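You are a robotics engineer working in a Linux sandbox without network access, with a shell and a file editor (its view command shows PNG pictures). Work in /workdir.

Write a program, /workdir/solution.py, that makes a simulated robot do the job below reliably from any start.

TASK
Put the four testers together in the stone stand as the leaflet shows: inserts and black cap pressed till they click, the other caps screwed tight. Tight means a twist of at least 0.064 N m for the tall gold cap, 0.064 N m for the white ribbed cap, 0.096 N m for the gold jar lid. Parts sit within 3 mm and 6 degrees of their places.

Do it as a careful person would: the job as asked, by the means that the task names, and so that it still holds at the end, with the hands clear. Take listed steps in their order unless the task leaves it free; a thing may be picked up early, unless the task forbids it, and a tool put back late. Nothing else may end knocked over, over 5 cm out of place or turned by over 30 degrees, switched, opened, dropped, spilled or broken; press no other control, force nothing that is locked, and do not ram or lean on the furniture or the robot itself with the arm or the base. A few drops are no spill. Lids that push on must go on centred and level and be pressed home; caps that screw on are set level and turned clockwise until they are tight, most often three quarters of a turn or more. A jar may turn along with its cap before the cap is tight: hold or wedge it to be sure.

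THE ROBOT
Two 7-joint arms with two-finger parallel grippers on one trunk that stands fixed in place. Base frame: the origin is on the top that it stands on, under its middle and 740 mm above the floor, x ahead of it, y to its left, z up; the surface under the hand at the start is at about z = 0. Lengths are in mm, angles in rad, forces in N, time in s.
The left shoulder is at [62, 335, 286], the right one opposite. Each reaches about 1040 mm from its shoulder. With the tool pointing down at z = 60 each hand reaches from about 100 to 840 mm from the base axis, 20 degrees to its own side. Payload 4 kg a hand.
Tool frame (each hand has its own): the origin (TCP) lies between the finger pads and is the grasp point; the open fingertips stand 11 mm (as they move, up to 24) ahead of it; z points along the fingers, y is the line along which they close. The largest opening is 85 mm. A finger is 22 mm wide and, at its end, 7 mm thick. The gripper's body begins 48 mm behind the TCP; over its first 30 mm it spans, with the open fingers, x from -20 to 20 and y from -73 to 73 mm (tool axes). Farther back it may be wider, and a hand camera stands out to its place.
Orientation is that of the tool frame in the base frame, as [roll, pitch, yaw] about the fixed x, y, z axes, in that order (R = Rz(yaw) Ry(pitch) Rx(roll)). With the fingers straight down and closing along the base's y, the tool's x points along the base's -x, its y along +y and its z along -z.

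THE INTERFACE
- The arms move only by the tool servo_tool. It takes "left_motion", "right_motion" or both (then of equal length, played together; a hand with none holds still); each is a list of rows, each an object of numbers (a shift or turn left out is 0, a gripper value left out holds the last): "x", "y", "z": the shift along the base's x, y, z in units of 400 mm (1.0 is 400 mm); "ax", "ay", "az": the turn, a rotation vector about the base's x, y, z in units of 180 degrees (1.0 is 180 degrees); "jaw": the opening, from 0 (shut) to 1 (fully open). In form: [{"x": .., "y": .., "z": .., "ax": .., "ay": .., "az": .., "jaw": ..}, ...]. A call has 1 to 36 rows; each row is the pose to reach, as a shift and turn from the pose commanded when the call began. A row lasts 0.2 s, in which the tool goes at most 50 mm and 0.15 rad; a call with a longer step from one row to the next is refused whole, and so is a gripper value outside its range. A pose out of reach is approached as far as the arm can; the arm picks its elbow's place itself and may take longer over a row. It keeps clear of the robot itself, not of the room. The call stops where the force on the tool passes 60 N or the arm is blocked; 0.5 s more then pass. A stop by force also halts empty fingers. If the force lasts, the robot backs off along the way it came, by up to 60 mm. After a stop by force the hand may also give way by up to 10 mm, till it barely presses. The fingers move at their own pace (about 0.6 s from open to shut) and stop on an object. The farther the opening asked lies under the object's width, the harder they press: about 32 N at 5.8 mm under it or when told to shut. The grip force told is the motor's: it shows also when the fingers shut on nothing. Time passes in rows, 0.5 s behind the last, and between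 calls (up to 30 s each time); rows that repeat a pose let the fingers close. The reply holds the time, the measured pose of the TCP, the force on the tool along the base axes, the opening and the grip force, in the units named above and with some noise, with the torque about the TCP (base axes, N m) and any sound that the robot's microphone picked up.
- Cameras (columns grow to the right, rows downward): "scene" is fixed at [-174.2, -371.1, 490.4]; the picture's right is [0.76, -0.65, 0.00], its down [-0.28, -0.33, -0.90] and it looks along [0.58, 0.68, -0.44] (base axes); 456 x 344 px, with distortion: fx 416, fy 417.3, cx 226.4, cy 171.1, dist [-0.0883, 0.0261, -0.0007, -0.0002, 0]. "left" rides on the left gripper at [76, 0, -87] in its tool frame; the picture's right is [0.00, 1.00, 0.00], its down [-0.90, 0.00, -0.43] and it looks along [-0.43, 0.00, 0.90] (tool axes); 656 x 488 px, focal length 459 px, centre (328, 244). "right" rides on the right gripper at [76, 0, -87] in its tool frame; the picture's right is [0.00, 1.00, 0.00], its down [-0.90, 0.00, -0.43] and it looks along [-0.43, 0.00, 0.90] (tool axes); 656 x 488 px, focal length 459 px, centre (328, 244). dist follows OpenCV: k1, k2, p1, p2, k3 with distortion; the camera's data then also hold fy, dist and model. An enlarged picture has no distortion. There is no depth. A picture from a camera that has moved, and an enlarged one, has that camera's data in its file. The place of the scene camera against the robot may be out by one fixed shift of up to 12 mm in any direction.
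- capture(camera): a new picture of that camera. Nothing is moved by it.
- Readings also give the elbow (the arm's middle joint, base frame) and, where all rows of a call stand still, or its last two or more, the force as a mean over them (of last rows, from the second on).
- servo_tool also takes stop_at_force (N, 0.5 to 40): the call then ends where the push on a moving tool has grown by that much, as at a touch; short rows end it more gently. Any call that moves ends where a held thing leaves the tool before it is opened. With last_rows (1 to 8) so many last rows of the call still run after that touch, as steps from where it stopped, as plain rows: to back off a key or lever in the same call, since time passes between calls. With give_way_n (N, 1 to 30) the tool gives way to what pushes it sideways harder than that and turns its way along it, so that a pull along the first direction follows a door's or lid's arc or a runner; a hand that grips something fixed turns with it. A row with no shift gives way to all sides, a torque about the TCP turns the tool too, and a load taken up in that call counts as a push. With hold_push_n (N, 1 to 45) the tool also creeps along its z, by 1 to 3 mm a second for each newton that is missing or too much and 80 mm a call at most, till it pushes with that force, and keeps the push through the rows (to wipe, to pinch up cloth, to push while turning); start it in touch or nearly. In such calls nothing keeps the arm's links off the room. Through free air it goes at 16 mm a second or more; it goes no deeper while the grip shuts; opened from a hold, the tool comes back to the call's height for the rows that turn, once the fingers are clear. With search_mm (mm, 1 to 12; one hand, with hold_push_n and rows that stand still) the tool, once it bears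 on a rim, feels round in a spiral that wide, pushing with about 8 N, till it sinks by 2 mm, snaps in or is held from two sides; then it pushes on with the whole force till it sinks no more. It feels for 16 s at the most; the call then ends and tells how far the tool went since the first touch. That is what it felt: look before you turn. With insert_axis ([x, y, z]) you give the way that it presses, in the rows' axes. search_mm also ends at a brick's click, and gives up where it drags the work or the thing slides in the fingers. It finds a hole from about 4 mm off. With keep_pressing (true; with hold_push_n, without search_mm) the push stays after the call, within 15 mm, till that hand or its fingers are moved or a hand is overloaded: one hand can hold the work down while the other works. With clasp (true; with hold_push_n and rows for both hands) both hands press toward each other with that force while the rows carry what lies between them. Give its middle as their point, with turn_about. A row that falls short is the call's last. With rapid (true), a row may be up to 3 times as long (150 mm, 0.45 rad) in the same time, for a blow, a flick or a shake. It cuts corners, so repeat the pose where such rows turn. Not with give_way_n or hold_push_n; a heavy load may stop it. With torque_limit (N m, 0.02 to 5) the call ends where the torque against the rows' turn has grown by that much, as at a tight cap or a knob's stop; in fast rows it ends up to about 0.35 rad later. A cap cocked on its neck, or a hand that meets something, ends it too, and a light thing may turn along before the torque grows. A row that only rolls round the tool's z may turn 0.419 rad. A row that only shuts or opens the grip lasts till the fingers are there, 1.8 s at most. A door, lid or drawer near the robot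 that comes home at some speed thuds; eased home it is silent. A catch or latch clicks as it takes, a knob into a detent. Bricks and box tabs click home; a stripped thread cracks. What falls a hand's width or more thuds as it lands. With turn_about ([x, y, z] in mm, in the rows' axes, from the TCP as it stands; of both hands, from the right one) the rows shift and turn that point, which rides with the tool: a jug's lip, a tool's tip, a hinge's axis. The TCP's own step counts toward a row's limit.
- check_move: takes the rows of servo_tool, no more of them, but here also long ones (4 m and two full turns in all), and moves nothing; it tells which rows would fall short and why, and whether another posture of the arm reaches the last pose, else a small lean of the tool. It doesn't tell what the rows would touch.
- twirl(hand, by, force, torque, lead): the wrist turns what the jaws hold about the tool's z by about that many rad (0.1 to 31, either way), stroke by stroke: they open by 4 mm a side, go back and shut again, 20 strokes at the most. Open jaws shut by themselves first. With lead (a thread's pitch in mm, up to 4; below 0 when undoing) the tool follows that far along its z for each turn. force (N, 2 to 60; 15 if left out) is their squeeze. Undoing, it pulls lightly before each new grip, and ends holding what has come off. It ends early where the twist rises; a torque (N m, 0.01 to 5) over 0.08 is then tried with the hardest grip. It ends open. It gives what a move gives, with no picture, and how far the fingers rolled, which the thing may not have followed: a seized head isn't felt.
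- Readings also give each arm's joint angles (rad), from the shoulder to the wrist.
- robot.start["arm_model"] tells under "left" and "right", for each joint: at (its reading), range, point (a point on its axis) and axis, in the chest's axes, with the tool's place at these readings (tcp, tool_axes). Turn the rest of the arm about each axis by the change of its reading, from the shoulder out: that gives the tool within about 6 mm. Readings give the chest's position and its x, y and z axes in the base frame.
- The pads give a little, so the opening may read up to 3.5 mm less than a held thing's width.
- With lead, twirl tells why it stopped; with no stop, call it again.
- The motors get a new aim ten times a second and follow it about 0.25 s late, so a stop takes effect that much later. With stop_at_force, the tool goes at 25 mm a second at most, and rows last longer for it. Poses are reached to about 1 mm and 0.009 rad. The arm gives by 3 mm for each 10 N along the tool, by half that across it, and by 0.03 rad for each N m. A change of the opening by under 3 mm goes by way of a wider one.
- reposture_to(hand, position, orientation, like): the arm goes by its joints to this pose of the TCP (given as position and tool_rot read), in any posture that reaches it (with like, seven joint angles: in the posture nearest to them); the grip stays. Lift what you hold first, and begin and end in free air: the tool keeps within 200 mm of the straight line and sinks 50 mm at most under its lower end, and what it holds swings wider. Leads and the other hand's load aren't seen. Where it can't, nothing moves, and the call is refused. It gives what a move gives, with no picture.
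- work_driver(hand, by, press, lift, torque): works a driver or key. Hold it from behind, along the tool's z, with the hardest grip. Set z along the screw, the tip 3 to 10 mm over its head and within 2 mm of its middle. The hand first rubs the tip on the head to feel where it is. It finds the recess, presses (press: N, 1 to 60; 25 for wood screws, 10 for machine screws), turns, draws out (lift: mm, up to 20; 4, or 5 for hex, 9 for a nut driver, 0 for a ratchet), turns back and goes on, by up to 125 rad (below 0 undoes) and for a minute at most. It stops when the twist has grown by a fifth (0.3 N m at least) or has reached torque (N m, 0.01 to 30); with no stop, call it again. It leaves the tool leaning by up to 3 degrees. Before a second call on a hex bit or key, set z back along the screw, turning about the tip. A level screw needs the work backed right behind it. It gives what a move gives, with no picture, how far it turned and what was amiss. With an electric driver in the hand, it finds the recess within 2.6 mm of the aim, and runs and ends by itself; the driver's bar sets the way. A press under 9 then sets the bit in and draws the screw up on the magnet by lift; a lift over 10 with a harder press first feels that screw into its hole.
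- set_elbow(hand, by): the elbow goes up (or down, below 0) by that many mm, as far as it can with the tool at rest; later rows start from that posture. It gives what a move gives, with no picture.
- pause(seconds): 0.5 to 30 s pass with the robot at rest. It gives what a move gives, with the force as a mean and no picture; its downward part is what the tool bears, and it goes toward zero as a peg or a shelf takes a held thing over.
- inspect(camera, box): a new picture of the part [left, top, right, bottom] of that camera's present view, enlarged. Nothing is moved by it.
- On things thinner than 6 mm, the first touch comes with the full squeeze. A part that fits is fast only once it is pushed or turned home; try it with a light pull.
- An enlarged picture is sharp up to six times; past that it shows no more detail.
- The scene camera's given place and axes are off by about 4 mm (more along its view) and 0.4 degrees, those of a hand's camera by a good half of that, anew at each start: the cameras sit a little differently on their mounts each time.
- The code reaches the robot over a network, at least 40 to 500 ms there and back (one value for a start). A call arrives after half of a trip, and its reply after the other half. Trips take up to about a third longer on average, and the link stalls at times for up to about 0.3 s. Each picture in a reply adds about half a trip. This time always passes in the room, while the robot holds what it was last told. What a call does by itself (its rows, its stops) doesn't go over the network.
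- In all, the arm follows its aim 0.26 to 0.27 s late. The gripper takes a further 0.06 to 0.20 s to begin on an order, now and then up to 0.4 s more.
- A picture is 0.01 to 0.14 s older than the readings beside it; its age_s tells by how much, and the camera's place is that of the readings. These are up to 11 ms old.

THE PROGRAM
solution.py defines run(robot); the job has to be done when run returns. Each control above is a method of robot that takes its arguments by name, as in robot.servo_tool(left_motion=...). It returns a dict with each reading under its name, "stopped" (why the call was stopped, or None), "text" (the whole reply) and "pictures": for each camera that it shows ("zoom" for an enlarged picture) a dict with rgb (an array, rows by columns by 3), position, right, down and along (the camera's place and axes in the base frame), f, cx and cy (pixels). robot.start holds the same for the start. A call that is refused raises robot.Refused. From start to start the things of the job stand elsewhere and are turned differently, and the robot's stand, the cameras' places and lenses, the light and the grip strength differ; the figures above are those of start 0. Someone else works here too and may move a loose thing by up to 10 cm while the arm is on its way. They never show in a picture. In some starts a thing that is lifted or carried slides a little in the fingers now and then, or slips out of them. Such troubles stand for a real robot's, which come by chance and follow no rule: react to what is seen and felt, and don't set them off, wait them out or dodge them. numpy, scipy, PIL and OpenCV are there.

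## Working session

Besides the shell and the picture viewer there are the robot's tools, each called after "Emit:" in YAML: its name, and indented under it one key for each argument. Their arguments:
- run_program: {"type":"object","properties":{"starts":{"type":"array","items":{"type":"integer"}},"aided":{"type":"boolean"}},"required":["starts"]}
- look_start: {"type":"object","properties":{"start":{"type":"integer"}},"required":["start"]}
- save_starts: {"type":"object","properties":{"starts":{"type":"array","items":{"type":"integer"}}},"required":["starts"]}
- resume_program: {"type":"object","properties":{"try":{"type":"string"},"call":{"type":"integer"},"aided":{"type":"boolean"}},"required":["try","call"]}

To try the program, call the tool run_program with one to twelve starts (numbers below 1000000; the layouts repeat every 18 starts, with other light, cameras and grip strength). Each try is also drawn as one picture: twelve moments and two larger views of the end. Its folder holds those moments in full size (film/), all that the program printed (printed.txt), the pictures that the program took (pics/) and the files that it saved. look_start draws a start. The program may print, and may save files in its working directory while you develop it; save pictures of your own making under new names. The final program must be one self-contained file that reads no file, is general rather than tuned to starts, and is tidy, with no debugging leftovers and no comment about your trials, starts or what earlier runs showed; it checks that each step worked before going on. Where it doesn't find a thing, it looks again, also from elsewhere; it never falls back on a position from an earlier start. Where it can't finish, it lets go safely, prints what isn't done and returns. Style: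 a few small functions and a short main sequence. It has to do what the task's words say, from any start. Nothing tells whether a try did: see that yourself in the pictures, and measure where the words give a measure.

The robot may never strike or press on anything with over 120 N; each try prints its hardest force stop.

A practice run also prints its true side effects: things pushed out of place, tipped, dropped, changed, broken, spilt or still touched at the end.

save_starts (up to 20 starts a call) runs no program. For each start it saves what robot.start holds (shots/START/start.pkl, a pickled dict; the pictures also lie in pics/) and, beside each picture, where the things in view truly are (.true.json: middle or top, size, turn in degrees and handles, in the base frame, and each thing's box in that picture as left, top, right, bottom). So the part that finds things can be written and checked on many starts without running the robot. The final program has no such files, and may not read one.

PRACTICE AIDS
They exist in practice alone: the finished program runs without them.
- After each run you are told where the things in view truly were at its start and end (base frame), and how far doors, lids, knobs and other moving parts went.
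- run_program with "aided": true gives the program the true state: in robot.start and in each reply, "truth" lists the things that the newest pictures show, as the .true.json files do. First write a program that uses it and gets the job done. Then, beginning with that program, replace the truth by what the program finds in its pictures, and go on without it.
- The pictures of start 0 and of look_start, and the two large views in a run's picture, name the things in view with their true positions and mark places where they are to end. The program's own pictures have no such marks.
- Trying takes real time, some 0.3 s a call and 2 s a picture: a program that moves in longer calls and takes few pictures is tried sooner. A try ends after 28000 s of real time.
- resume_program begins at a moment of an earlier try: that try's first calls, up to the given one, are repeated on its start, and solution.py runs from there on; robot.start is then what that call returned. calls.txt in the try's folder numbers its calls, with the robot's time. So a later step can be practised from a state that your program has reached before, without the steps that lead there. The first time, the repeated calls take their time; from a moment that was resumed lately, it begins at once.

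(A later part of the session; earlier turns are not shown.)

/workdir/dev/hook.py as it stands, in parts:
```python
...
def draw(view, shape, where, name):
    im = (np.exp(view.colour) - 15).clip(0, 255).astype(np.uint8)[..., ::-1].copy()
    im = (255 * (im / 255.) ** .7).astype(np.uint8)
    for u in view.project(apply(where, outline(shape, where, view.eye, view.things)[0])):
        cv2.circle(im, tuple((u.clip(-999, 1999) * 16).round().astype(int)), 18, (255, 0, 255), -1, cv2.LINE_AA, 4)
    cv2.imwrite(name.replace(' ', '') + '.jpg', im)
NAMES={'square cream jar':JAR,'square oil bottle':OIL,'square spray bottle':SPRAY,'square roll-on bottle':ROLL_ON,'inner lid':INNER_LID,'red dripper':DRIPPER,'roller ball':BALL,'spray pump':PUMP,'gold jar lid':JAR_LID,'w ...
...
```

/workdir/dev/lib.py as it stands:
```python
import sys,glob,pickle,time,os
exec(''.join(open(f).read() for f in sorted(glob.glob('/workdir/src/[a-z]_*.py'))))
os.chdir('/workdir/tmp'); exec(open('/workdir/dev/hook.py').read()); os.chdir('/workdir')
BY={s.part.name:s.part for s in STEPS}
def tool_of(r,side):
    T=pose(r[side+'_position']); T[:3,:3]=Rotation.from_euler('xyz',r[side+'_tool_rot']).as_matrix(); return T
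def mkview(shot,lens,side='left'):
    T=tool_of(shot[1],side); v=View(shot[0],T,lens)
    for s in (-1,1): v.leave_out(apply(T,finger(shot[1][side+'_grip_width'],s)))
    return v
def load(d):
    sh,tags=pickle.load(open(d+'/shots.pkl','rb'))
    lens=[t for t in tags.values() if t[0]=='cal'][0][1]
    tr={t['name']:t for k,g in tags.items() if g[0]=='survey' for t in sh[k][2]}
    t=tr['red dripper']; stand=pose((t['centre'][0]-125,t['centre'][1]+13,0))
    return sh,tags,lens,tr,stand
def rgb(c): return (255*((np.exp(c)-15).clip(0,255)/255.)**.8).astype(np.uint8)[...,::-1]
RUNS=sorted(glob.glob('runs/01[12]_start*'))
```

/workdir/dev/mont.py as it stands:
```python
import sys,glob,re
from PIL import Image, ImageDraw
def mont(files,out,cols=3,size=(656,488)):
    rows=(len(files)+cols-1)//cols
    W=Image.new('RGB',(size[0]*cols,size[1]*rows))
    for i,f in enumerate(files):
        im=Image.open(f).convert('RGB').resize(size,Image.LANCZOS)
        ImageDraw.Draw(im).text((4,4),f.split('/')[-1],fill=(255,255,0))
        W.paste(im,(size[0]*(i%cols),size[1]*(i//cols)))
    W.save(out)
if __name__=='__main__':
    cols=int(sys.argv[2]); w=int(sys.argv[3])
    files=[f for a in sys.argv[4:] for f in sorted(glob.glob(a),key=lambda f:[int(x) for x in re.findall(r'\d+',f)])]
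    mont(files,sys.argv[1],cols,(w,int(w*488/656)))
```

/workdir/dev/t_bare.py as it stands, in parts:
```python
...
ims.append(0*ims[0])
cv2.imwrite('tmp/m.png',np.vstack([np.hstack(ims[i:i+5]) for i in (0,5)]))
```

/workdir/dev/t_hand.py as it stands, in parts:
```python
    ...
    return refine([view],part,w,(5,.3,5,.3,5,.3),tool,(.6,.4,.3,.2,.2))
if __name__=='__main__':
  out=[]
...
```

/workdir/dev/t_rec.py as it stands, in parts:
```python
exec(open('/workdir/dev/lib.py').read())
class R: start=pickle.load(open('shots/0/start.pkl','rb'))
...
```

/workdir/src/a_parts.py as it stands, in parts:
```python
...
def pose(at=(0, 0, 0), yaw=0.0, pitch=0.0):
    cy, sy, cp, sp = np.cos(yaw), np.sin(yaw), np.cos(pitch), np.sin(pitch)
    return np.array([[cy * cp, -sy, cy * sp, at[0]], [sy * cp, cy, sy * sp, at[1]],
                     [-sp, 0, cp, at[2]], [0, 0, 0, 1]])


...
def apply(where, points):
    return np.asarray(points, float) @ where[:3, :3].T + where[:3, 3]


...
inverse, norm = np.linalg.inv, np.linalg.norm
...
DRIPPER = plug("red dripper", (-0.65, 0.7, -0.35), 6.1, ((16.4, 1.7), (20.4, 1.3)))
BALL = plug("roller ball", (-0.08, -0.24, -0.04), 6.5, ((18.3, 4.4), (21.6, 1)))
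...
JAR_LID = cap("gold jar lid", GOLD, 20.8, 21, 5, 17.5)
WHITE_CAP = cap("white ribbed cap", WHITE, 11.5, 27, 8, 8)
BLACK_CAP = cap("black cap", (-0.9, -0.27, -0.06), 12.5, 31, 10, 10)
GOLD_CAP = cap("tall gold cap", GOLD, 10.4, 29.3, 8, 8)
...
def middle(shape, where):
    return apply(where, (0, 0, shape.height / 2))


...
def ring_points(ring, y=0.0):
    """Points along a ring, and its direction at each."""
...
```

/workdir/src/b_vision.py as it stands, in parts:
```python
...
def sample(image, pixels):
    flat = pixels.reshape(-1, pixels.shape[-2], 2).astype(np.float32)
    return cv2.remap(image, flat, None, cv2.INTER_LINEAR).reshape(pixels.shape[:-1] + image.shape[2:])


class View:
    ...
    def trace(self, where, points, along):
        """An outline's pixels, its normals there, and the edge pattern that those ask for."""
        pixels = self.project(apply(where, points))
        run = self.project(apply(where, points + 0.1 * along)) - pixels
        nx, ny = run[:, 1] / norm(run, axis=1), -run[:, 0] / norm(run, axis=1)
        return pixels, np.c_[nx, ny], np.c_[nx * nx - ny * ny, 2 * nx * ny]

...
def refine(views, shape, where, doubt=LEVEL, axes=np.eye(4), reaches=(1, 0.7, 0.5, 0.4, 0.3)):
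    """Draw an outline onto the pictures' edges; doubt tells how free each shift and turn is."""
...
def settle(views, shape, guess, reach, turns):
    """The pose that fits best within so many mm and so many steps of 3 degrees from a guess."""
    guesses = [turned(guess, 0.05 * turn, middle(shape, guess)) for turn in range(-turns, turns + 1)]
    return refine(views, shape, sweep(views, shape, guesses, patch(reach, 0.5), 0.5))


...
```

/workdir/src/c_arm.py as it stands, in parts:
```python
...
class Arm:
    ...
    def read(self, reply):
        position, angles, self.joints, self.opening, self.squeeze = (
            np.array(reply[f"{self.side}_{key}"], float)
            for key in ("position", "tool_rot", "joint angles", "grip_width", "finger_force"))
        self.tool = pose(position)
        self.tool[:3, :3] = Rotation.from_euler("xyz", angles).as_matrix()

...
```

```bash
cd /workdir; for s in 46 47; do echo == $s; grep -v '^  #' runs/015_start$s/log.txt | sed -n '/STEP red dripper/,/STEP spray pump/p;/STEP roller/,/STEP gold jar/p' | grep -v '^HELD\|^LIKE\|MATCH stand' | cut -c1-170 | awk '!(/^CARRY/ && c++>30)' | head -75; done
```

```text
== 46
STEP red dripper 736.3
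CARRY red dripper left [276.2 106.3  79.2] tilt=0 slopes 0 0
MATCH red dripper 0.84 [401.4 116.7  53.2] tilt=0 ([401.0, 117.0, 53.0], -90.0, 0, [43.0, 63.0])
DROP red dripper [374.41 124.69 192.61]
TROUBLE carry dropped
FIND red dripper
SIGHT red dripper 0.37 [372.6 265.5  10.2] tilt=0
MATCH red dripper 0.64 [373.4 264.4  10.2] tilt=180 ([373.0, 265.0, 10.0], 146.0, 180, [0.0, 20.0])
EXAMINE red dripper [372.6 265.5  10.2] tilt=0 True
CARRY red dripper left [150. -40.   7.] tilt=97 slopes 45 38
MATCH red dripper 0.65 [372.5 264.6  10.2] tilt=180 ([373.0, 265.0, 10.0], 146.0, 180, [0.0, 20.0])
MATCH red dripper 0.70 [152.3 -43.1   7. ] tilt=97 ([151.0, -43.0, 7.0], -79.0, 98, [-5.0, 18.0])
CARRY red dripper left [370. -80.   7.] tilt=97 slopes 8 8
MATCH red dripper 0.59 [151.3 -43.2   7. ] tilt=97 ([151.0, -43.0, 7.0], -79.0, 98, [-5.0, 18.0])
MATCH red dripper 0.62 [371.  -78.5   7. ] tilt=97 ([370.0, -78.0, 7.0], -85.0, 100, [-3.0, 17.0])
CARRY red dripper left [370. -80.   7.] tilt=97 slopes 8 8
MATCH red dripper 0.65 [370.5 -78.2   7. ] tilt=97 ([370.0, -78.0, 7.0], -85.0, 100, [-3.0, 17.0])
MATCH red dripper 0.65 [368.3 -80.6   7. ] tilt=97 ([368.0, -80.0, 7.0], -88.0, 98, [-3.0, 17.0])
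CARRY red dripper left [370. -80.   7.] tilt=97 slopes 8 8
MATCH red dripper 0.59 [369.1 -80.7   7. ] tilt=97 ([368.0, -80.0, 7.0], -88.0, 98, [-3.0, 17.0])
MATCH red dripper 0.69 [369.4 -81.8   7. ] tilt=97 ([369.0, -81.0, 7.0], -87.0, 100, [-5.0, 19.0])
CARRY red dripper left [370. -80.   7.] tilt=97 slopes 8 8
MATCH red dripper 0.64 [369.3 -81.4   7. ] tilt=97 ([369.0, -81.0, 7.0], -87.0, 100, [-5.0, 19.0])
MATCH red dripper 0.65 [370.2 -81.5   7. ] tilt=97 ([369.0, -81.0, 7.0], -82.0, 100, [-5.0, 19.0])
CARRY red dripper left [370. -80.   7.] tilt=97 slopes 8 8
MATCH red dripper 0.65 [369.8 -81.8   7. ] tilt=97 ([369.0, -81.0, 7.0], -82.0, 100, [-5.0, 19.0])
MATCH red dripper 0.59 [369.5 -79.9   7. ] tilt=97 ([368.0, -80.0, 7.0], -82.0, 98, [-5.0, 18.0])
CARRY red dripper left [370. -80.   7.] tilt=97 slopes 8 8
MATCH red dripper 0.63 [369. -80.   7.] tilt=97 ([368.0, -80.0, 7.0], -82.0, 98, [-5.0, 18.0])
MATCH red dripper 0.59 [370.2 -76.7   7. ] tilt=97 ([369.0, -77.0, 7.0], -81.0, 100, [-5.0, 19.0])
CARRY red dripper left [370. -80.   7.] tilt=97 slopes 8 8
MATCH red dripper 0.62 [369.5 -77.6   7. ] tilt=97 ([369.0, -77.0, 7.0], -81.0, 100, [-5.0, 19.0])
MATCH red dripper 0.56 [371.6 -77.3   7. ] tilt=97 ([370.0, -77.0, 7.0], -83.0, 100, [-3.0, 17.0])
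CARRY red dripper left [370. -80.   7.] tilt=97 slopes 8 8
MATCH red dripper 0.61 [371.2 -77.7   7. ] tilt=97 ([370.0, -77.0, 7.0], -83.0, 100, [-3.0, 17.0])
MATCH red dripper 0.62 [369.9 -79.8   7. ] tilt=97 ([369.0, -80.0, 7.0], -88.0, 98, [-3.0, 17.0])
CARRY red dripper left [370. -80.   7.] tilt=97 slopes 8 8
MATCH red dripper 0.58 [370.9 -80.    7. ] tilt=97 ([369.0, -80.0, 7.0], -88.0, 98, [-3.0, 17.0])
MATCH red dripper 0.60 [368.  -80.5   7. ] tilt=97 ([367.0, -80.0, 7.0], -88.0, 98, [-3.0, 17.0])
CARRY red dripper left [370. -80.   7.] tilt=97 slopes 8 8
MATCH red dripper 0.63 [367.4 -80.8   7. ] tilt=97 ([367.0, -80.0, 7.0], -88.0, 98, [-3.0, 17.0])
MATCH red dripper 0.64 [369.5 -79.3   7. ] tilt=97 ([369.0, -79.0, 7.0], -86.0, 100, [-2.0, 16.0])
CARRY red dripper left [370. -80.   7.] tilt=97 slopes 8 8
MATCH red dripper 0.60 [369.5 -79.4   7. ] tilt=97 ([369.0, -79.0, 7.0], -86.0, 100, [-2.0, 16.0])
MATCH red dripper 0.65 [371.  -81.1   7. ] tilt=97 ([370.0, -81.0, 7.0], -88.0, 100, [-4.0, 18.0])
CARRY red dripper left [370. -80.   7.] tilt=97 slopes 8 8
MATCH red dripper 0.65 [370.4 -81.4   7. ] tilt=97 ([370.0, -81.0, 7.0], -88.0, 100, [-4.0, 18.0])
MATCH red dripper 0.62 [370.2 -79.5   7. ] tilt=97 ([369.0, -79.0, 7.0], -89.0, 98, [-3.0, 17.0])
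CARRY red dripper left [370. -80.   7.] tilt=97 slopes 8 8
MATCH red dripper 0.58 [370.3 -79.6   7. ] tilt=97 ([369.0, -79.0, 7.0], -89.0, 98, [-3.0, 17.0])
MATCH red dripper 0.64 [369.7 -80.6   7. ] tilt=97 ([369.0, -81.0, 7.0], -88.0, 98, [-3.0, 17.0])
CARRY red dripper left [370. -80.   7.] tilt=97 slopes 8 8
MATCH red dripper 0.65 [369.7 -81.3   7. ] tilt=97 ([369.0, -81.0, 7.0], -88.0, 98, [-3.0, 17.0])
MATCH red dripper 0.58 [370.5 -79.5   7. ] tilt=97 ([369.0, -79.0, 7.0], -85.0, 98, [-3.0, 17.0])
TROUBLE do_step dropped
FAILED red dripper dropped
STEP spray pump 1200.1
STEP roller ball 1327.2
CARRY roller ball left [275.7 218.3  91.8] tilt=0 slopes 0 0
MATCH roller ball 0.85 [401.4 212.8  53.8] tilt=0 ([401.0, 213.0, 54.0], -90.0, 0, [43.0, 64.0])
DROP roller ball [377.55 185.98 130.01]
TROUBLE carry dropped
FIND roller ball
SIGHT roller ball 0.41 [388.5 201.3  53.8] tilt=0 | 0.34 [562.4 270.9   7.1] tilt=97 | 0.33 [567.1 317.2   7.1] tilt=97
MATCH roller ball 0.38 [387.1 198.8  53.8] tilt=180 ([388.0, 199.0, 61.0], -90.0, 0, [50.0, 71.0])
EXAMINE roller ball [388.5 201.3  53.8] tilt=0 False
MATCH roller ball 0.16 [566.5 271.4   7.1] tilt=97 ([388.0, 199.0, 61.0], -90.0, 0, [50.0, 71.0])
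EXAMINE roller ball [562.4 270.9   7.1] tilt=97 False
MATCH roller ball 0.16 [567.6 315.7   7.1] tilt=97 ([388.0, 199.0, 61.0], -90.0, 0, [50.0, 71.0])
EXAMINE roller ball [567.1 317.2   7.1] tilt=97 False
SIGHT roller ball 0.38 [388.7 200.4  53.8] tilt=0 | 0.16 [ 389.8 -205.     7.1] tilt=97 | 0.14 [ 217.7 -284.1   10.8] tilt=0
MATCH roller ball 0.37 [388.2 198.5  53.8] tilt=0 ([388.0, 199.0, 61.0], -90.0, 0, [50.0, 71.0])
EXAMINE roller ball [388.7 200.4  53.8] tilt=0 False
SIGHT roller ball 0.38 [389.6 198.4  53.8] tilt=0 | 0.38 [657.2 -43.7  10.8] tilt=0 | 0.23 [661.1 296.8  10.8] tilt=0
MATCH roller ball 0.38 [387.7 198.   53.8] tilt=180 ([388.0, 199.0, 61.0], -90.0, 0, [50.0, 71.0])
== 47
STEP red dripper 942.1
CARRY red dripper left [275.7 206.2  79.2] tilt=0 slopes 0 0
MATCH red dripper 0.88 [400.8 217.4  53.2] tilt=0 ([401.0, 217.0, 53.0], -90.0, 0, [43.0, 63.0])
DROP red dripper [415.56 256.83 190.21]
TROUBLE carry dropped
FIND red dripper
SIGHT red dripper 0.23 [407.3 235.5  53.2] tilt=0
SIGHT red dripper 0.31 [406.1 235.   53.2] tilt=0
MATCH red dripper 0.48 [405.  235.1  53.2] tilt=180 ([406.0, 235.0, 60.0], -90.0, 0, [50.0, 70.0])
EXAMINE red dripper [406.1 235.   53.2] tilt=0 True
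FIND red dripper
SIGHT red dripper 0.24 [406.9 236.4  53.2] tilt=0
SIGHT red dripper 0.22 [406.9 235.6  53.2] tilt=0
SIGHT red dripper 0.29 [405.4 236.6  53.2] tilt=0
MATCH red dripper 0.48 [405.2 234.4  53.2] tilt=180 ([406.0, 235.0, 60.0], -90.0, 0, [50.0, 70.0])
EXAMINE red dripper [405.4 236.6  53.2] tilt=0 True
FIND red dripper
SIGHT red dripper 0.28 [407.6 236.2  53.2] tilt=0
MATCH red dripper 0.45 [406.1 235.3  53.2] tilt=180 ([406.0, 235.0, 60.0], -90.0, 0, [50.0, 70.0])
EXAMINE red dripper [407.6 236.2  53.2] tilt=0 True
FIND red dripper
SIGHT red dripper 0.27 [405.2 235.5  53.2] tilt=0
MATCH red dripper 0.47 [405.  234.8  53.2] tilt=180 ([406.0, 235.0, 60.0], -90.0, 0, [50.0, 70.0])
EXAMINE red dripper [405.2 235.5  53.2] tilt=0 True
FIND red dripper
SIGHT red dripper 0.28 [405.8 236.2  53.2] tilt=0
MATCH red dripper 0.44 [405.8 237.1  53.2] tilt=0 ([406.0, 235.0, 60.0], -90.0, 0, [50.0, 70.0])
EXAMINE red dripper [405.8 236.2  53.2] tilt=0 True
CARRY red dripper left [275.7 206.2  79.2] tilt=0 slopes 0 0
MATCH red dripper 0.70 [405.9 231.8  53.2] tilt=0 ([406.0, 235.0, 60.0], -90.0, 0, [50.0, 70.0])
MATCH red dripper 0.39 [275.5 205.6  79.2] tilt=0 ([275.0, 202.0, 81.0], -87.0, 35, [68.0, 94.0])
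TROUBLE look_at it isn't where it should be
FIND red dripper
MATCH red dripper 0.33 [275.1 202.   79.2] tilt=0 ([275.0, 202.0, 81.0], -87.0, 35, [68.0, 94.0])
EXAMINE red dripper [275.7 206.2  79.2] tilt=0 False
SIGHT red dripper 
SIGHT red dripper 
SIGHT red dripper 
TROUBLE find it's nowhere to be seen
FAILED red dripper it's nowhere to be seen
STEP spray pump 1477.7
STEP roller ball 1769.5
CARRY roller ball left [275.8 318.2  91.8] tilt=0 slopes 8 8
MATCH roller ball 0.78 [400.9 313.2  53.8] tilt=0 ([401.0, 313.0, 54.0], -90.0, 0, [43.0, 64.0])
DROP roller ball [417.96 333.47 160.42]
TROUBLE carry dropped
FIND roller ball
SIGHT roller ball 0.37 [630.9  28.3  10.8] tilt=0 | 0.35 [255.6 436.4  10.8] tilt=0 | 0.31 [254.4 442.    7.1] tilt=97
MATCH roller ball 0.01 [629.   32.3  10.8] tilt=180 None
EXAMINE roller ball [630.9  28.3  10.8] tilt=0 False
MATCH roller ball 0.24 [258.1 436.8  10.8] tilt=180 ([251.0, 444.0, 7.0], -146.0, 96, [-4.0, 18.0])
EXAMINE roller ball [255.6 436.4  10.8] tilt=0 False
MATCH roller ball 0.43 [250.6 444.2   7.1] tilt=97 ([251.0, 444.0, 7.0], -146.0, 96, [-4.0, 18.0])
EXAMINE roller ball [254.4 442.    7.1] tilt=97 True
CARRY roller ball left [150.  -60.    7.1] tilt=97 slopes 18 18
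MATCH roller ball 0.56 [251.3 443.5   7.1] tilt=97 ([251.0, 444.0, 7.0], -146.0, 96, [-4.0, 18.0])
MATCH roller ball 0.60 [149.4 -59.7   7.1] tilt=97 ([149.0, -58.0, 7.0], 176.0, 95, [-4.0, 18.0])
CARRY roller ball left [150.  -60.    7.1] tilt=97 slopes 8 8
MATCH roller ball 0.51 [149.2 -59.7   7.1] tilt=97 ([149.0, -58.0, 7.0], 176.0, 95, [-4.0, 18.0])
MATCH roller ball 0.52 [150.  -59.3   7.1] tilt=97 ([150.0, -58.0, 7.0], 178.0, 95, [-4.0, 18.0])
CARRY roller ball left [150.  -60.    7.1] tilt=97 slopes 8 8
MATCH roller ball 0.51 [149.7 -58.6   7.1] tilt=97 ([150.0, -58.0, 7.0], 178.0, 95, [-4.0, 18.0])
MATCH roller ball 0.49 [150.5 -60.    7.1] tilt=97 ([150.0, -59.0, 7.0], 176.0, 95, [-4.0, 18.0])
CARRY roller ball left [150.  -60.    7.1] tilt=97 slopes 8 8
MATCH roller ball 0.50 [150.4 -60.1   7.1] tilt=97 ([150.0, -59.0, 7.0], 176.0, 95, [-4.0, 18.0])
MATCH roller ball 0.52 [148.8 -59.2   7.1] tilt=97 ([149.0, -58.0, 7.0], 173.0, 96, [-4.0, 18.0])
CARRY roller ball left [150.  -60.    7.1] tilt=97 slopes 8 8
MATCH roller ball 0.50 [148.9 -59.4   7.1] tilt=97 ([149.0, -58.0, 7.0], 173.0, 96, [-4.0, 18.0])
MATCH roller ball 0.48 [149.4 -60.1   7.1] tilt=97 ([149.0, -59.0, 7.0], 176.0, 95, [-4.0, 18.0])
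CARRY roller ball left [150.  -60.    7.1] tilt=97 slopes 8 8
MATCH roller ball 0.51 [149.3 -59.9   7.1] tilt=97 ([149.0, -59.0, 7.0], 176.0, 95, [-4.0, 18.0])
MATCH roller ball 0.54 [150.7 -59.1   7.1] tilt=97 ([150.0, -58.0, 7.0], 174.0, 95, [-4.0, 18.0])
CARRY roller ball left [150.  -60.    7.1] tilt=97 slopes 8 8
MATCH roller ball 0.53 [150.6 -59.2   7.1] tilt=97 ([150.0, -58.0, 7.0], 174.0, 95, [-4.0, 18.0])
MATCH roller ball 0.50 [150.3 -60.    7.1] tilt=97 ([150.0, -59.0, 7.0], 176.0, 95, [-4.0, 18.0])
```

```bash
cd /workdir; for s in 46 47; do echo == $s; grep -v '^  #' runs/015_start$s/log.txt | sed '/STEP red dripper/,/STEP spray pump/d;/STEP roller/,/STEP gold jar/d' | sed -n '/STEP cream/,$p'| awk '/^SIGHT/{print substr($0,1,150); getline; print; next} /^TROUBLE/&&!/dropped/{print} /^PUTB/{print} /^CARRY/{printf "%s ", $(NF-3) " " $(NF-1) "/" $NF} /^DONE/{print}' | cut -c1-170; done
```

```text
== 46
tilt=0 8/8 SIGHT cream jar 0.73 [250.5 -47.   18.4] tilt=0 | 0.52 [249.2 -46.6  18.4] tilt=180 | 0.39 [281.3  48.4  58.4] tilt=180
MATCH cream jar 0.65 [249.7 -46.4  18.4] tilt=0 ([250.0, -47.0, 19.0], -52.0, 0, [0.0, 37.0])
tilt=0 8/8 DONE cream jar False 0.0
tilt=0 8/8 SIGHT oil bottle 0.53 [343.2 250.1  15. ] tilt=90 | 0.37 [331.6 248.3  15. ] tilt=90 | 0.26 [274.7 114.   65.5] tilt=0
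MATCH oil bottle 0.51 [343.  250.1  15. ] tilt=90 ([343.0, 250.0, 15.0], 98.0, 90, [0.0, 30.0])
tilt=90 5/5 tilt=0 45/45 DONE oil bottle False 0.0
tilt=0 16/16 SIGHT spray bottle 0.48 [400.3 314.7  13. ] tilt=90 | 0.35 [390.  324.4  13. ] tilt=90 | 0.19 [280.4 123.1  73.2] tilt=0
MATCH spray bottle 0.51 [401. 315.  13.] tilt=90 ([401.0, 315.0, 13.0], 47.0, 90, [0.0, 26.0])
tilt=0 25/65 tilt=0 8/8 DONE spray bottle False 0.0
tilt=0 16/16 SIGHT roll-on bottle 0.48 [ 55.8 233.4  11. ] tilt=90 | 0.40 [265.2  61.7  71.5] tilt=180 | 0.35 [ 61.8 220.8  11. ] tilt=90
MATCH roll-on bottle 0.55 [ 55.6 233.9  11. ] tilt=90 ([56.0, 233.0, 11.0], -7.0, 90, [0.0, 22.0])
tilt=90 35/35 tilt=90 5/5 tilt=0 55/35 DONE roll-on bottle False 0.0
tilt=0 0/0 SIGHT inner lid 0.81 [436.4 -47.2   6.5] tilt=0 | 0.58 [436.9 -46.3   6.5] tilt=180 | 0.51 [436.3 -46.3   8.8] tilt=141
MATCH inner lid 0.65 [436.8 -46.6   6.5] tilt=0 ([437.0, -47.0, 7.0], -75.0, 0, [0.0, 14.0])
tilt=0 0/0 DONE inner lid True 0.0
tilt=90 5/5 SIGHT spray pump 0.52 [512.   49.3   9.6] tilt=90 | 0.23 [633.4 275.6   9.6] tilt=90 | 0.23 [663.7 285.5   9.6] tilt=90
MATCH spray pump 0.69 [512.3  48.8   9.6] tilt=90 ([512.0, 49.0, 9.0], 158.0, 90, [-2.0, 21.0])
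tilt=0 45/45 DONE spray pump True 0.0
tilt=0 25/25 SIGHT gold jar lid 0.81 [171.7 100.   10.5] tilt=0 | 0.55 [171.6  99.5  10.5] tilt=180 | 0.16 [169.7 110.2  10.5] tilt=180
MATCH gold jar lid 0.76 [171.3 100.6  10.5] tilt=0 ([171.0, 100.0, 11.0], -102.0, 0, [0.0, 21.0])
tilt=0 8/8 DONE gold jar lid False 8.0
tilt=0 0/0 SIGHT white ribbed cap 0.66 [471.1 283.1  11.5] tilt=90 | 0.46 [465.7 438.4  11.5] tilt=90 | 0.38 [280.1 189.5  51.5] tilt=90
MATCH white ribbed cap 0.49 [471.5 283.4  11.5] tilt=90 ([471.0, 283.0, 12.0], -6.0, 90, [-3.0, 26.0])
tilt=0 25/65 DONE white ribbed cap False 9.5
tilt=0 8/8 SIGHT black cap 0.56 [334.1 171.1  12.5] tilt=90 | 0.32 [275.  190.9  52.5] tilt=90 | 0.24 [335.8 172.9  15.5] tilt=0
MATCH black cap 0.66 [332.6 170.1  12.5] tilt=90 ([332.0, 171.0, 13.0], 92.0, 90, [-4.0, 30.0])
tilt=0 29/65 DONE black cap True 0.0
tilt=0 8/8 SIGHT tall gold cap 0.53 [157.5  41.5  14.6] tilt=180 | 0.42 [157.5  41.4  14.7] tilt=0 | 0.25 [157.7  41.6  10.4] tilt=90
MATCH tall gold cap 0.74 [157.6  42.7  14.6] tilt=0 ([158.0, 42.0, 15.0], -59.0, 180, [0.0, 29.0])
tilt=0 8/8 TROUBLE insert it didn't go in
PUTBACK tall gold cap
SIGHT tall gold cap 0.65 [158.1  42.8  14.7] tilt=0 | 0.62 [158.3  42.3  14.7] tilt=180 | 0.24 [ 308.8 -213.6   10.4] tilt=90
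MATCH tall gold cap 0.68 [157.1  41.7  14.7] tilt=180 ([157.0, 42.0, 15.0], -58.0, 180, [0.0, 29.0])
tilt=90 45/45 tilt=0 29/65 DONE tall gold cap False 9.6
== 47
tilt=0 8/8 SIGHT cream jar 0.55 [399.5 472.9  21. ] tilt=90 | 0.43 [393.8 465.8  18.4] tilt=180 | 0.40 [544.7 220.7  21. ] tilt=90
MATCH cream jar 0.38 [400.1 473.5  21. ] tilt=90 ([393.0, 465.0, 21.0], -118.0, 90, [0.0, 42.0])
SIGHT cream jar 0.62 [392.8 464.7  21. ] tilt=90 | 0.36 [391.5 463.6  18.4] tilt=180 | 0.35 [400.5 475.   18.4] tilt=180
MATCH cream jar 0.63 [393.2 465.   21. ] tilt=90 ([393.0, 465.0, 21.0], -118.0, 90, [0.0, 42.0])
tilt=90 5/5 tilt=0 35/55 DONE cream jar False 0.0
tilt=0 16/16 SIGHT oil bottle 0.61 [185.1 144.9  15. ] tilt=90 | 0.40 [196.6 151.3  15. ] tilt=90 | 0.34 [189.5 148.1  25.5] tilt=180
MATCH oil bottle 0.54 [185.2 145.1  15. ] tilt=90 ([185.0, 145.0, 15.0], -148.0, 90, [0.0, 30.0])
tilt=90 25/25 tilt=0 45/45 DONE oil bottle False 0.0
tilt=0 16/16 SIGHT spray bottle 0.56 [424.3 451.   13. ] tilt=90 | 0.46 [436. 446.  13.] tilt=90 | 0.26 [276.4 218.   73.2] tilt=0
MATCH spray bottle 0.61 [424.1 450.9  13. ] tilt=90 ([424.0, 451.0, 13.0], -113.0, 90, [0.0, 26.0])
tilt=90 5/5 tilt=0 35/55 DONE spray bottle False 0.0
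tilt=0 8/8 SIGHT roll-on bottle 0.49 [450.  339.4  11. ] tilt=90 | 0.39 [457.3 351.5  11. ] tilt=90 | 0.37 [290.9 315.4  71.5] tilt=0
MATCH roll-on bottle 0.52 [449.5 339.5  11. ] tilt=90 ([450.0, 339.0, 11.0], -89.0, 90, [0.0, 22.0])
tilt=90 5/5 tilt=0 45/45 DONE roll-on bottle False 0.0
tilt=0 0/0 SIGHT inner lid 0.75 [288.   -0.9   6.5] tilt=0 | 0.57 [287.3  -0.8   6.5] tilt=180 | 0.46 [287.9  -0.7   8.8] tilt=141
MATCH inner lid 0.77 [288.6  -0.9   6.5] tilt=0 ([288.0, -1.0, 7.0], -122.0, 0, [0.0, 14.0])
tilt=0 8/8 DONE inner lid True 0.0
tilt=90 16/5 TROUBLE squeeze the fingers didn't get hold of it
SIGHT spray pump 0.55 [171.3 173.9   9.6] tilt=90 | 0.25 [262.8 172.8  49.6] tilt=90 | 0.20 [298.5 134.5  49.6] tilt=90
MATCH spray pump 0.69 [171.4 173.7   9.6] tilt=90 ([171.0, 173.0, 9.0], -34.0, 90, [-2.0, 21.0])
tilt=90 16/5 SIGHT spray pump 0.52 [100.5 190.3   9.6] tilt=90 | 0.23 [287.7 242.4  49.6] tilt=90 | 0.23 [260.8 127.4  49.6] tilt=90
MATCH spray pump 0.71 [100.3 190.1   9.6] tilt=90 ([101.0, 190.0, 9.0], -19.0, 90, [-2.0, 21.0])
tilt=90 15/15 tilt=0 35/55 DONE spray pump True 0.0
tilt=0 8/8 SIGHT gold jar lid 0.73 [400.8  30.7  10.5] tilt=0 | 0.65 [401.8  30.1  10.5] tilt=180 | 0.23 [402.9  41.5  10.5] tilt=0
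MATCH gold jar lid 0.68 [401.4  30.1  10.5] tilt=180 ([402.0, 30.0, 11.0], 164.0, 180, [0.0, 21.0])
tilt=90 45/45 tilt=0 35/55 DONE gold jar lid False 8.0
tilt=0 16/16 SIGHT white ribbed cap 0.83 [107.6 128.3  13.5] tilt=0 | 0.56 [108.  128.1  13.5] tilt=180 | 0.37 [247.6 203.9  51.5] tilt=90
MATCH white ribbed cap 0.72 [107.6 128.3  13.5] tilt=0 ([108.0, 128.0, 14.0], 93.0, 0, [0.0, 27.0])
tilt=0 16/16 TROUBLE insert it didn't go in
PUTBACK white ribbed cap
SIGHT white ribbed cap 0.84 [107.9 128.7  13.5] tilt=0 | 0.57 [108.1 128.1  13.5] tilt=180 | 0.40 [106.1 129.   11.5] tilt=90
MATCH white ribbed cap 0.76 [107.8 129.2  13.5] tilt=0 ([108.0, 129.0, 14.0], 91.0, 0, [0.0, 27.0])
tilt=0 16/16 TROUBLE insert it didn't go in
PUTBACK white ribbed cap
SIGHT white ribbed cap 0.83 [107.5 129.3  13.5] tilt=0 | 0.55 [107.7 129.1  13.5] tilt=180 | 0.41 [105.4 129.7  11.5] tilt=90
MATCH white ribbed cap 0.72 [107.4 129.6  13.5] tilt=0 ([107.0, 129.0, 14.0], 90.0, 0, [0.0, 27.0])
tilt=0 16/16 DONE white ribbed cap False 9.6
tilt=0 8/8 SIGHT black cap 0.74 [436.7 182.3  15.5] tilt=0 | 0.67 [436.4 182.4  15.5] tilt=180 | 0.24 [304.5 205.8  52.5] tilt=90
MATCH black cap 0.82 [436.2 183.   15.5] tilt=0 ([437.0, 183.0, 16.0], 59.0, 0, [0.0, 31.0])
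tilt=0 8/8 DONE black cap True 0.0
tilt=0 8/8 SIGHT tall gold cap 0.05 [602.2  -2.   14.7] tilt=0 | 0.04 [315.  162.1  50.4] tilt=90 | 0.04 [602.5  -1.6  14.6] tilt=180
SIGHT tall gold cap 0.46 [341.1 422.3  10.4] tilt=90 | 0.37 [601.2  11.7  14.6] tilt=0 | 0.15 [339.5 415.1  14.6] tilt=0
tilt=0 29/65 DONE tall gold cap False 9.6
```

```bash
cd /workdir; export OMP_NUM_THREADS=1; cat > dev/t_ex.py <<'E'
exec(open('/workdir/dev/lib.py').read())
def looks(d):
    sh,tags=pickle.load(open(d+'/shots.pkl','rb'))
    for k,t in tags.items():
        if t[0]=='look':
            part=BY[t[1]]; tr={NAMES.get(x['name']):x for x in sh[k][2] or ()}.get(part)
            yield k,sh[k],part,t,tr
if __name__=='__main__':
  ims=[];cnt={}
  for d in ('runs/015_start46','runs/015_start47'):
    for k,shot,part,t,tr in looks(d):
        if tr and tr['tilt']>60 and part in (GOLD_CAP,JAR_LID,WHITE_CAP,BLACK_CAP,BALL,DRIPPER) and norm(middle(part,t[2])-tr['centre'])<6:
            key=(part,tr['tilt']>150); cnt[key]=cnt.get(key,0)+1
            if cnt[key]<=3:
                im=cv2.resize(shot[0]['rgb'][:,84:572,::-1],(266,266),interpolation=cv2.INTER_AREA); im=(255*(im/255.)**.8).astype(np.uint8)
                cv2.putText(im,f"{d[-2:]} {k} {tr['tilt']}",(3,14),0,.5,(255,0,255),1); ims.append(im)
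  ims+=[0*ims[0]]*(-len(ims)%6)
  cv2.imwrite('tmp/m.png',np.vstack([np.hstack(ims[i:i+6]) for i in range(0,len(ims),6)]))
E
python dev/t_ex.py
```

```text
(no output)
```

View /workdir/tmp/m.png

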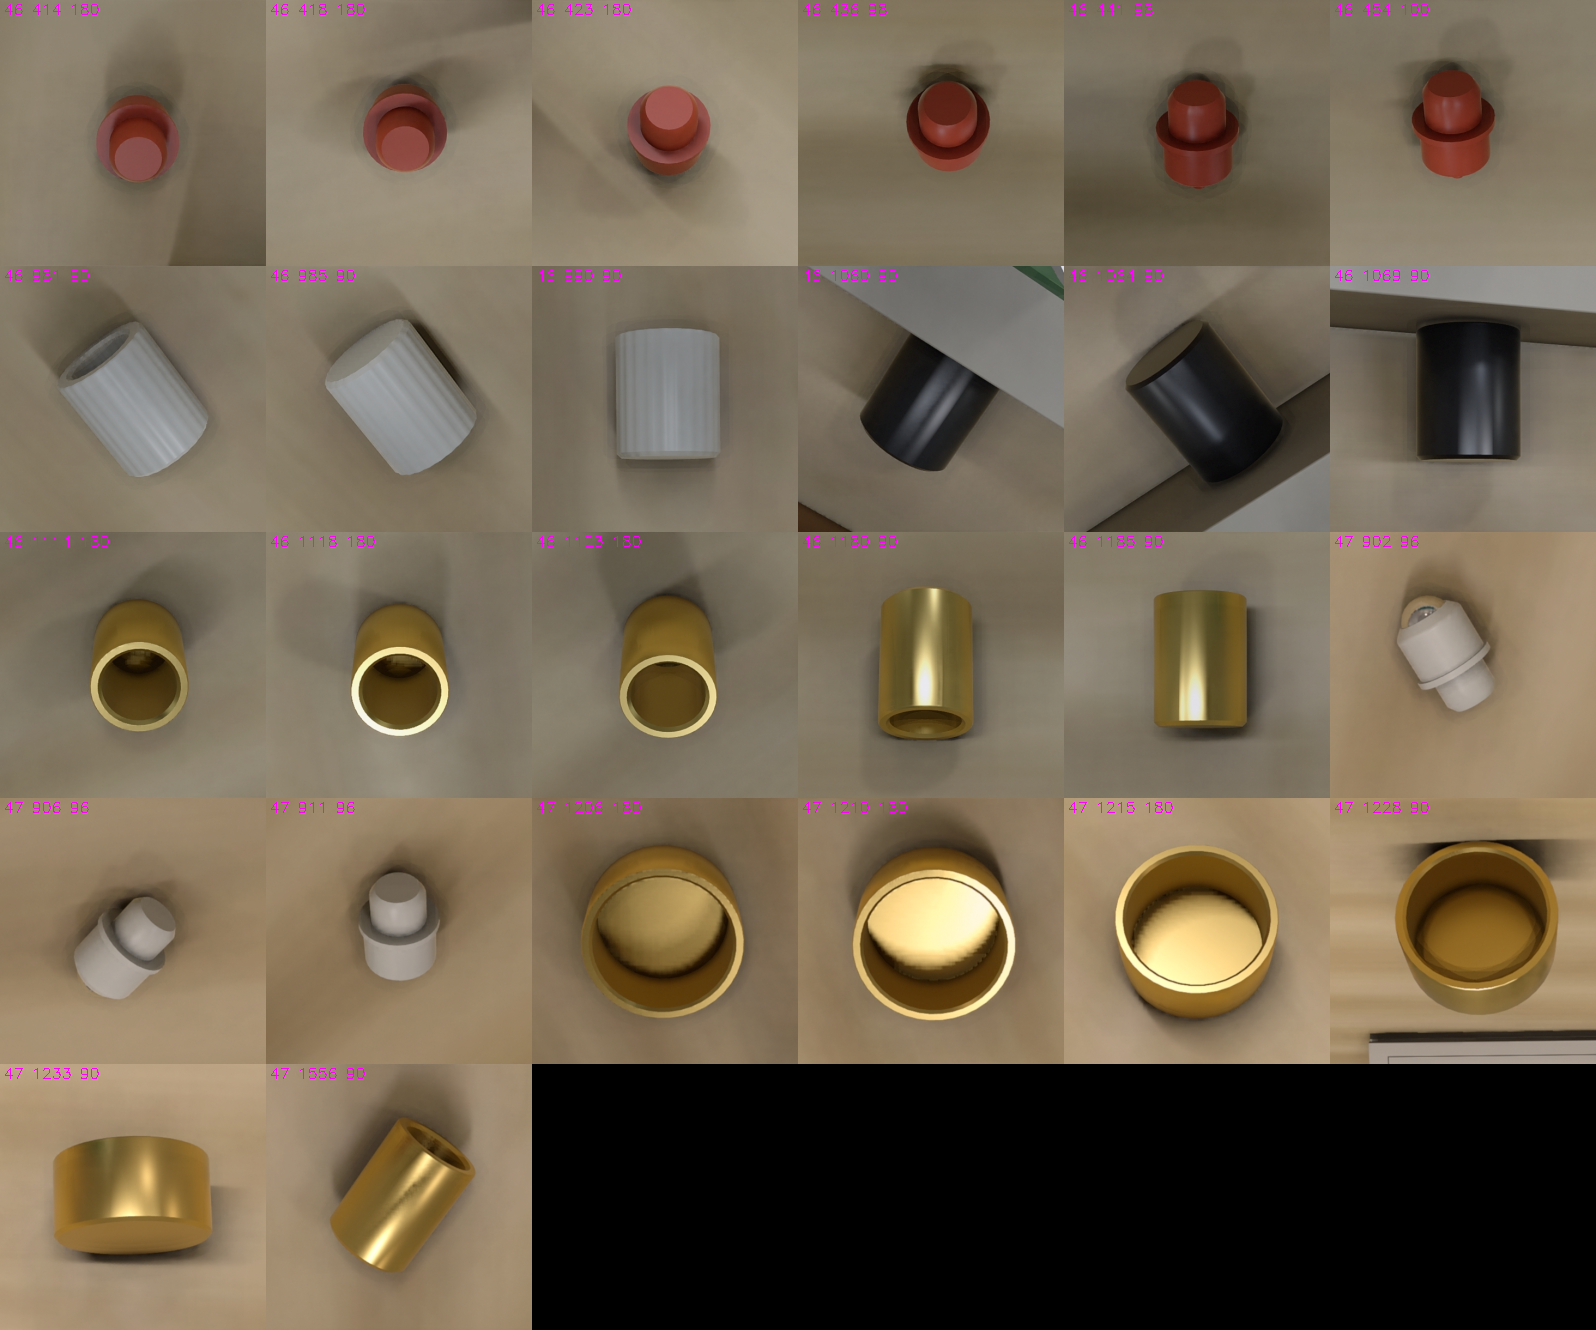

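```bash
cd /workdir; export OMP_NUM_THREADS=1; cat > dev/t_bore.py <<'E'
exec(open('/workdir/dev/t_ex.py').read().split("if __name__")[0])
res={}
for d in ('runs/015_start46','runs/015_start47','runs/014_start42'):
    for k,shot,part,t,tr in looks(d):
        if tr and part in (GOLD_CAP,JAR_LID,WHITE_CAP,BLACK_CAP,BALL,DRIPPER) and norm(middle(part,t[2])-tr['centre'])<6 and tr['centre'][2]<30:
            key=(part.name,tr['tilt']//60)
            if len(res.get(key,[]))>=4: continue
            v=mkview(shot,t[3],t[4]); w=t[2]
            if tr['tilt']>150 and w[2,2]>0: w=w@pose((0,0,part.height),0,pi)
            w=settle([v],part,w,3,3)
            if part in (BALL,DRIPPER): w=refine([v],part,w,(1,1,1,3,3,3),reaches=(.5,.4,.3)); draw(v,part,w,f'tmp/b_{part.name[:3]}{len(res.get(key,[]))}_{key[1]}')
            eye=apply(inverse(w),v.eye); z=0 if eye[2]<0 else part.height
            if part in (BALL,DRIPPER) and z: continue
            rs=np.arange(-4.5,.6,.25)+(part.width/2 if part not in (BALL,DRIPPER) else 6); out=[]
            for r in rs:
                px,_,pat=v.trace(w,*ring_points((z,r))); out.append((sample(v.edges,px)*pat).sum(1).mean())
            res.setdefault(key,[]).append((z,out,rs,np.degrees(np.arccos(w[2,2]))))
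for k,L in sorted(res.items()):
    print(k,'      ',' '.join(f'{r:4.1f}' for r in L[0][2]))
    for z,o,_,tl in L: print(f'   z={z:5.1f} tilt {tl:3.0f}         ',' '.join(f'{x*100:4.0f}' for x in o))
E
rm -f tmp/b_*; python dev/t_bore.py; python dev/mont.py tmp/m.png 4 420 'tmp/b_*.jpg'
```

```text
('black cap', 0)         8.0  8.2  8.5  8.8  9.0  9.2  9.5  9.8 10.0 10.2 10.5 10.8 11.0 11.2 11.5 11.8 12.0 12.2 12.5 12.8 13.0
   z= 31.0 tilt   0            -1   -0    2   -0    3   -0   -3    1   -2   -3   -1    2    2   56   98   87   44   37   43   37   39
   z= 31.0 tilt   0            -1    1    1   -2    1    4   -2    2    1    1   -0   -0    9   66   97   96   62   40   35   38   39
   z= 31.0 tilt   0             0    4    2   -0    1    2   -2   -1    1   -0   -2    2    9   78   99   96   53   68   58   47   31
   z= 31.0 tilt   0             2    2    2   -0   -0    4   -1   -4    2   -1   -0    0    9   62   98   89   50   53   46   44   31
('black cap', 1)         8.0  8.2  8.5  8.8  9.0  9.2  9.5  9.8 10.0 10.2 10.5 10.8 11.0 11.2 11.5 11.8 12.0 12.2 12.5 12.8 13.0
   z=  0.0 tilt  90            -1   -1    1    0    1    1   -0   -1   -0    0    0   -0    0   -0   -0   -0   -1   -1    0   -1    1
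   z= 31.0 tilt  90            18   20   22   24   22   24   23   22   21   25   32   45   63   75   77   68   59   49   42   37   34
   z= 31.0 tilt  90            80   81   86   86   81   81   82   83   82   81   85   83   81   79   83   80   75   75   73   73   70
('gold jar lid', 0)        16.3 16.6 16.8 17.1 17.3 17.6 17.8 18.1 18.3 18.6 18.8 19.1 19.3 19.6 19.8 20.1 20.3 20.6 20.8 21.1 21.3
   z= 21.0 tilt   0             1    0    1    2    2    2    2    1    1    3    5   12   29   81   98   90   65   36   15   16   26
   z= 21.0 tilt   0             0   -0   -0   -0   -1   -0   -1    0    0   -0   -0    0   13   81   99   95   77   59   48   40   22
   z= 21.0 tilt   0             6    8    6   11    8   10    4    4    2    5    0    1   18   64   87   70   57   55   47   44   31
   z= 21.0 tilt   0            -0   -0    0   -0   -0    0    0   -1   -0    0    0    1   16   82   99   93   73   42   38   40   37
('gold jar lid', 1)        16.3 16.6 16.8 17.1 17.3 17.6 17.8 18.1 18.3 18.6 18.8 19.1 19.3 19.6 19.8 20.1 20.3 20.6 20.8 21.1 21.3
   z=  0.0 tilt  90            25   28   26   36   67   74   73   59   68   71   65   55   30   16   37   65   79   82   72   46   26
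   z= 21.0 tilt  90            26   27   27   26   28   27   29   31   35   41   53   66   79   86   86   77   65   51   37   29   20
('gold jar lid', 3)        16.3 16.6 16.8 17.1 17.3 17.6 17.8 18.1 18.3 18.6 18.8 19.1 19.3 19.6 19.8 20.1 20.3 20.6 20.8 21.1 21.3
   z=  0.0 tilt 180             7    4    7   14   31   61   74   65   60   89   97   57   15    2    5   30   73   91   78   57   33
   z=  0.0 tilt 180             5    8    8   18   41   54   68   74   79   93   97   66   23    4    1   35   80   98   86   56   29
   z=  0.0 tilt 180             6   -0    6   20   39   52   54   53   79   93   99   75   11   -1    1   31   94   96   88   40   19
('red dripper', 1)         1.5  1.8  2.0  2.2  2.5  2.8  3.0  3.2  3.5  3.8  4.0  4.2  4.5  4.8  5.0  5.2  5.5  5.8  6.0  6.2  6.5
   z=  0.0 tilt  97            11   10   -1   -5  -12    6   12   20   47   38   43   49   66   40   36   35   18   31   30   31   28
   z=  0.0 tilt  98             2    6   -1    5   11   13   30   24   36   29   33   37   37   51   50   41   17   15   25   30   26
   z=  0.0 tilt  97            -1    5   11   32   38   35   29    7   19   24   21   10   33   32   23   22   31   37   41   32   10
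   z=  0.0 tilt  96             8   15   12   21   23   25   17   21   33   38   18   17   24   24   26   27   29   24   38   29   15
('red dripper', 3)         1.5  1.8  2.0  2.2  2.5  2.8  3.0  3.2  3.5  3.8  4.0  4.2  4.5  4.8  5.0  5.2  5.5  5.8  6.0  6.2  6.5
   z=  0.0 tilt 179             1    1   -3   -0   -3   -0    0   -1    8   53   80   76   59   31   30   32   31   32   21   25   46
   z=  0.0 tilt 180             1   -3    8    5   -1   -7   -1    3   12   44   64   76   58   38   37   17   15   13   15   18   26
   z=  0.0 tilt 179            -1    2   -4   -0    1    5    2   11   31   50   45   41   54   33   24   22   -0    9   17   13   18
('roller ball', 1)         1.5  1.8  2.0  2.2  2.5  2.8  3.0  3.2  3.5  3.8  4.0  4.2  4.5  4.8  5.0  5.2  5.5  5.8  6.0  6.2  6.5
   z=  0.0 tilt  97            11    3    8   -6    2   10    8   19    9  -11    9   27   38   29   31   21   10    0    9    9    3
   z=  0.0 tilt  97             7   13   12    9   31   31   32   37   39   31   39   34   32   38   43   54   28   25   20   14   14
   z=  0.0 tilt  97             2    2   11   25   32   32   34   31   36   39   31   28   27   36   56   49   38   23   27   28   17
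   z=  0.0 tilt  96            29   34   29   14   27   25   28   31   21   23   38   35   25   41   26   29   36   49   37   22    6
('tall gold cap', 0)         5.9  6.2  6.4  6.7  6.9  7.2  7.4  7.7  7.9  8.2  8.4  8.7  8.9  9.2  9.4  9.7  9.9 10.2 10.4 10.7 10.9
   z= 29.3 tilt   0            -0   -1    1   -0   -1    2   -1   -0   -2    1    0   -1    2   25   92   87   45   36   26   21   28
   z= 29.3 tilt   0            -1    0    0    0    0   -0    0    0    0    1    0    1   -1   24   84   82   47   36   24   25   36
   z= 29.3 tilt   0            -2    1    4    3    3    5    4    1   -0    5    2    1    4   16   73   75   41   43   38   26   37
('tall gold cap', 1)         5.9  6.2  6.4  6.7  6.9  7.2  7.4  7.7  7.9  8.2  8.4  8.7  8.9  9.2  9.4  9.7  9.9 10.2 10.4 10.7 10.9
   z=  0.0 tilt  90             3   24   18   34   49   23   33   23   38   45   59   72   86   64   42   51   73   87   75   67   51
   z= 29.3 tilt  90            84   84   75   74   81   74   74   73   71   70   77   72   68   65   66   61   47   39   37   29   27
   z=  0.0 tilt  90            25   12   13    9   -1    9   15   26   36   59   77   88   89   78   71   75   82   85   76   61   49
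   z= 29.3 tilt  90            17   22   16   18   20   20   26   21   27   32   40   58   72   85   90   83   69   51   37   23   19
('tall gold cap', 3)         5.9  6.2  6.4  6.7  6.9  7.2  7.4  7.7  7.9  8.2  8.4  8.7  8.9  9.2  9.4  9.7  9.9 10.2 10.4 10.7 10.9
   z=  0.0 tilt 180           -19  -13    1    5    2   -5   -4   45   85   56   50   77   72   32   10   16   49   84   68   66   25
   z=  0.0 tilt 180            -2  -13   -2   -4    5    6    2   44   84   54   62   90   75   39    4   11   50   91   74   64   23
   z=  0.0 tilt 180            16    7   10   13   22   20   15   37   94   76   42   42   53   42   41   42   49   50   62   67   47
   z=  0.0 tilt 180           -15   -0   -3   -9   -5   -0   25   57   84   58   54   79   67   39   11   13   55   85   76   69   28
('white ribbed cap', 0)         7.0  7.2  7.5  7.8  8.0  8.2  8.5  8.8  9.0  9.2  9.5  9.8 10.0 10.2 10.5 10.8 11.0 11.2 11.5 11.8 12.0
   z= 27.0 tilt   0            -0    0    0   -0   -0    0   -0   -1    0    0   -0    2    1   25   75   37   34   46   44   48   33
   z= 27.0 tilt   0            -0   -0    1    0    0   -0    0    0   -0    0    1    0    5   28   74   65   37   24   21   23   34
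   z= 27.0 tilt   0             1    1    0    0   -1   -0   -1    1   -0    1    1   -0    1   28   75   65   42   32   29   34   41
   z= 27.0 tilt   0             0   -0    0   -1   -0    1   -1   -0   -1    0    0    0    0   31   78   26   23   56   76   55   21
('white ribbed cap', 1)         7.0  7.2  7.5  7.8  8.0  8.2  8.5  8.8  9.0  9.2  9.5  9.8 10.0 10.2 10.5 10.8 11.0 11.2 11.5 11.8 12.0
   z=  0.0 tilt  90            -1   -7   10   18   22   37   48   58   63   56   37   43   48   54   55   65   66   68   64   48   39
   z= 27.0 tilt  90            18   14   19   20   22   20   22   24   17   17   22   37   49   68   80   76   47   33   23    9    2
   z= 27.0 tilt  90            83   84   84   77   82   81   87   86   78   78   85   88   87   87   78   81   70   61   61   57   48
```

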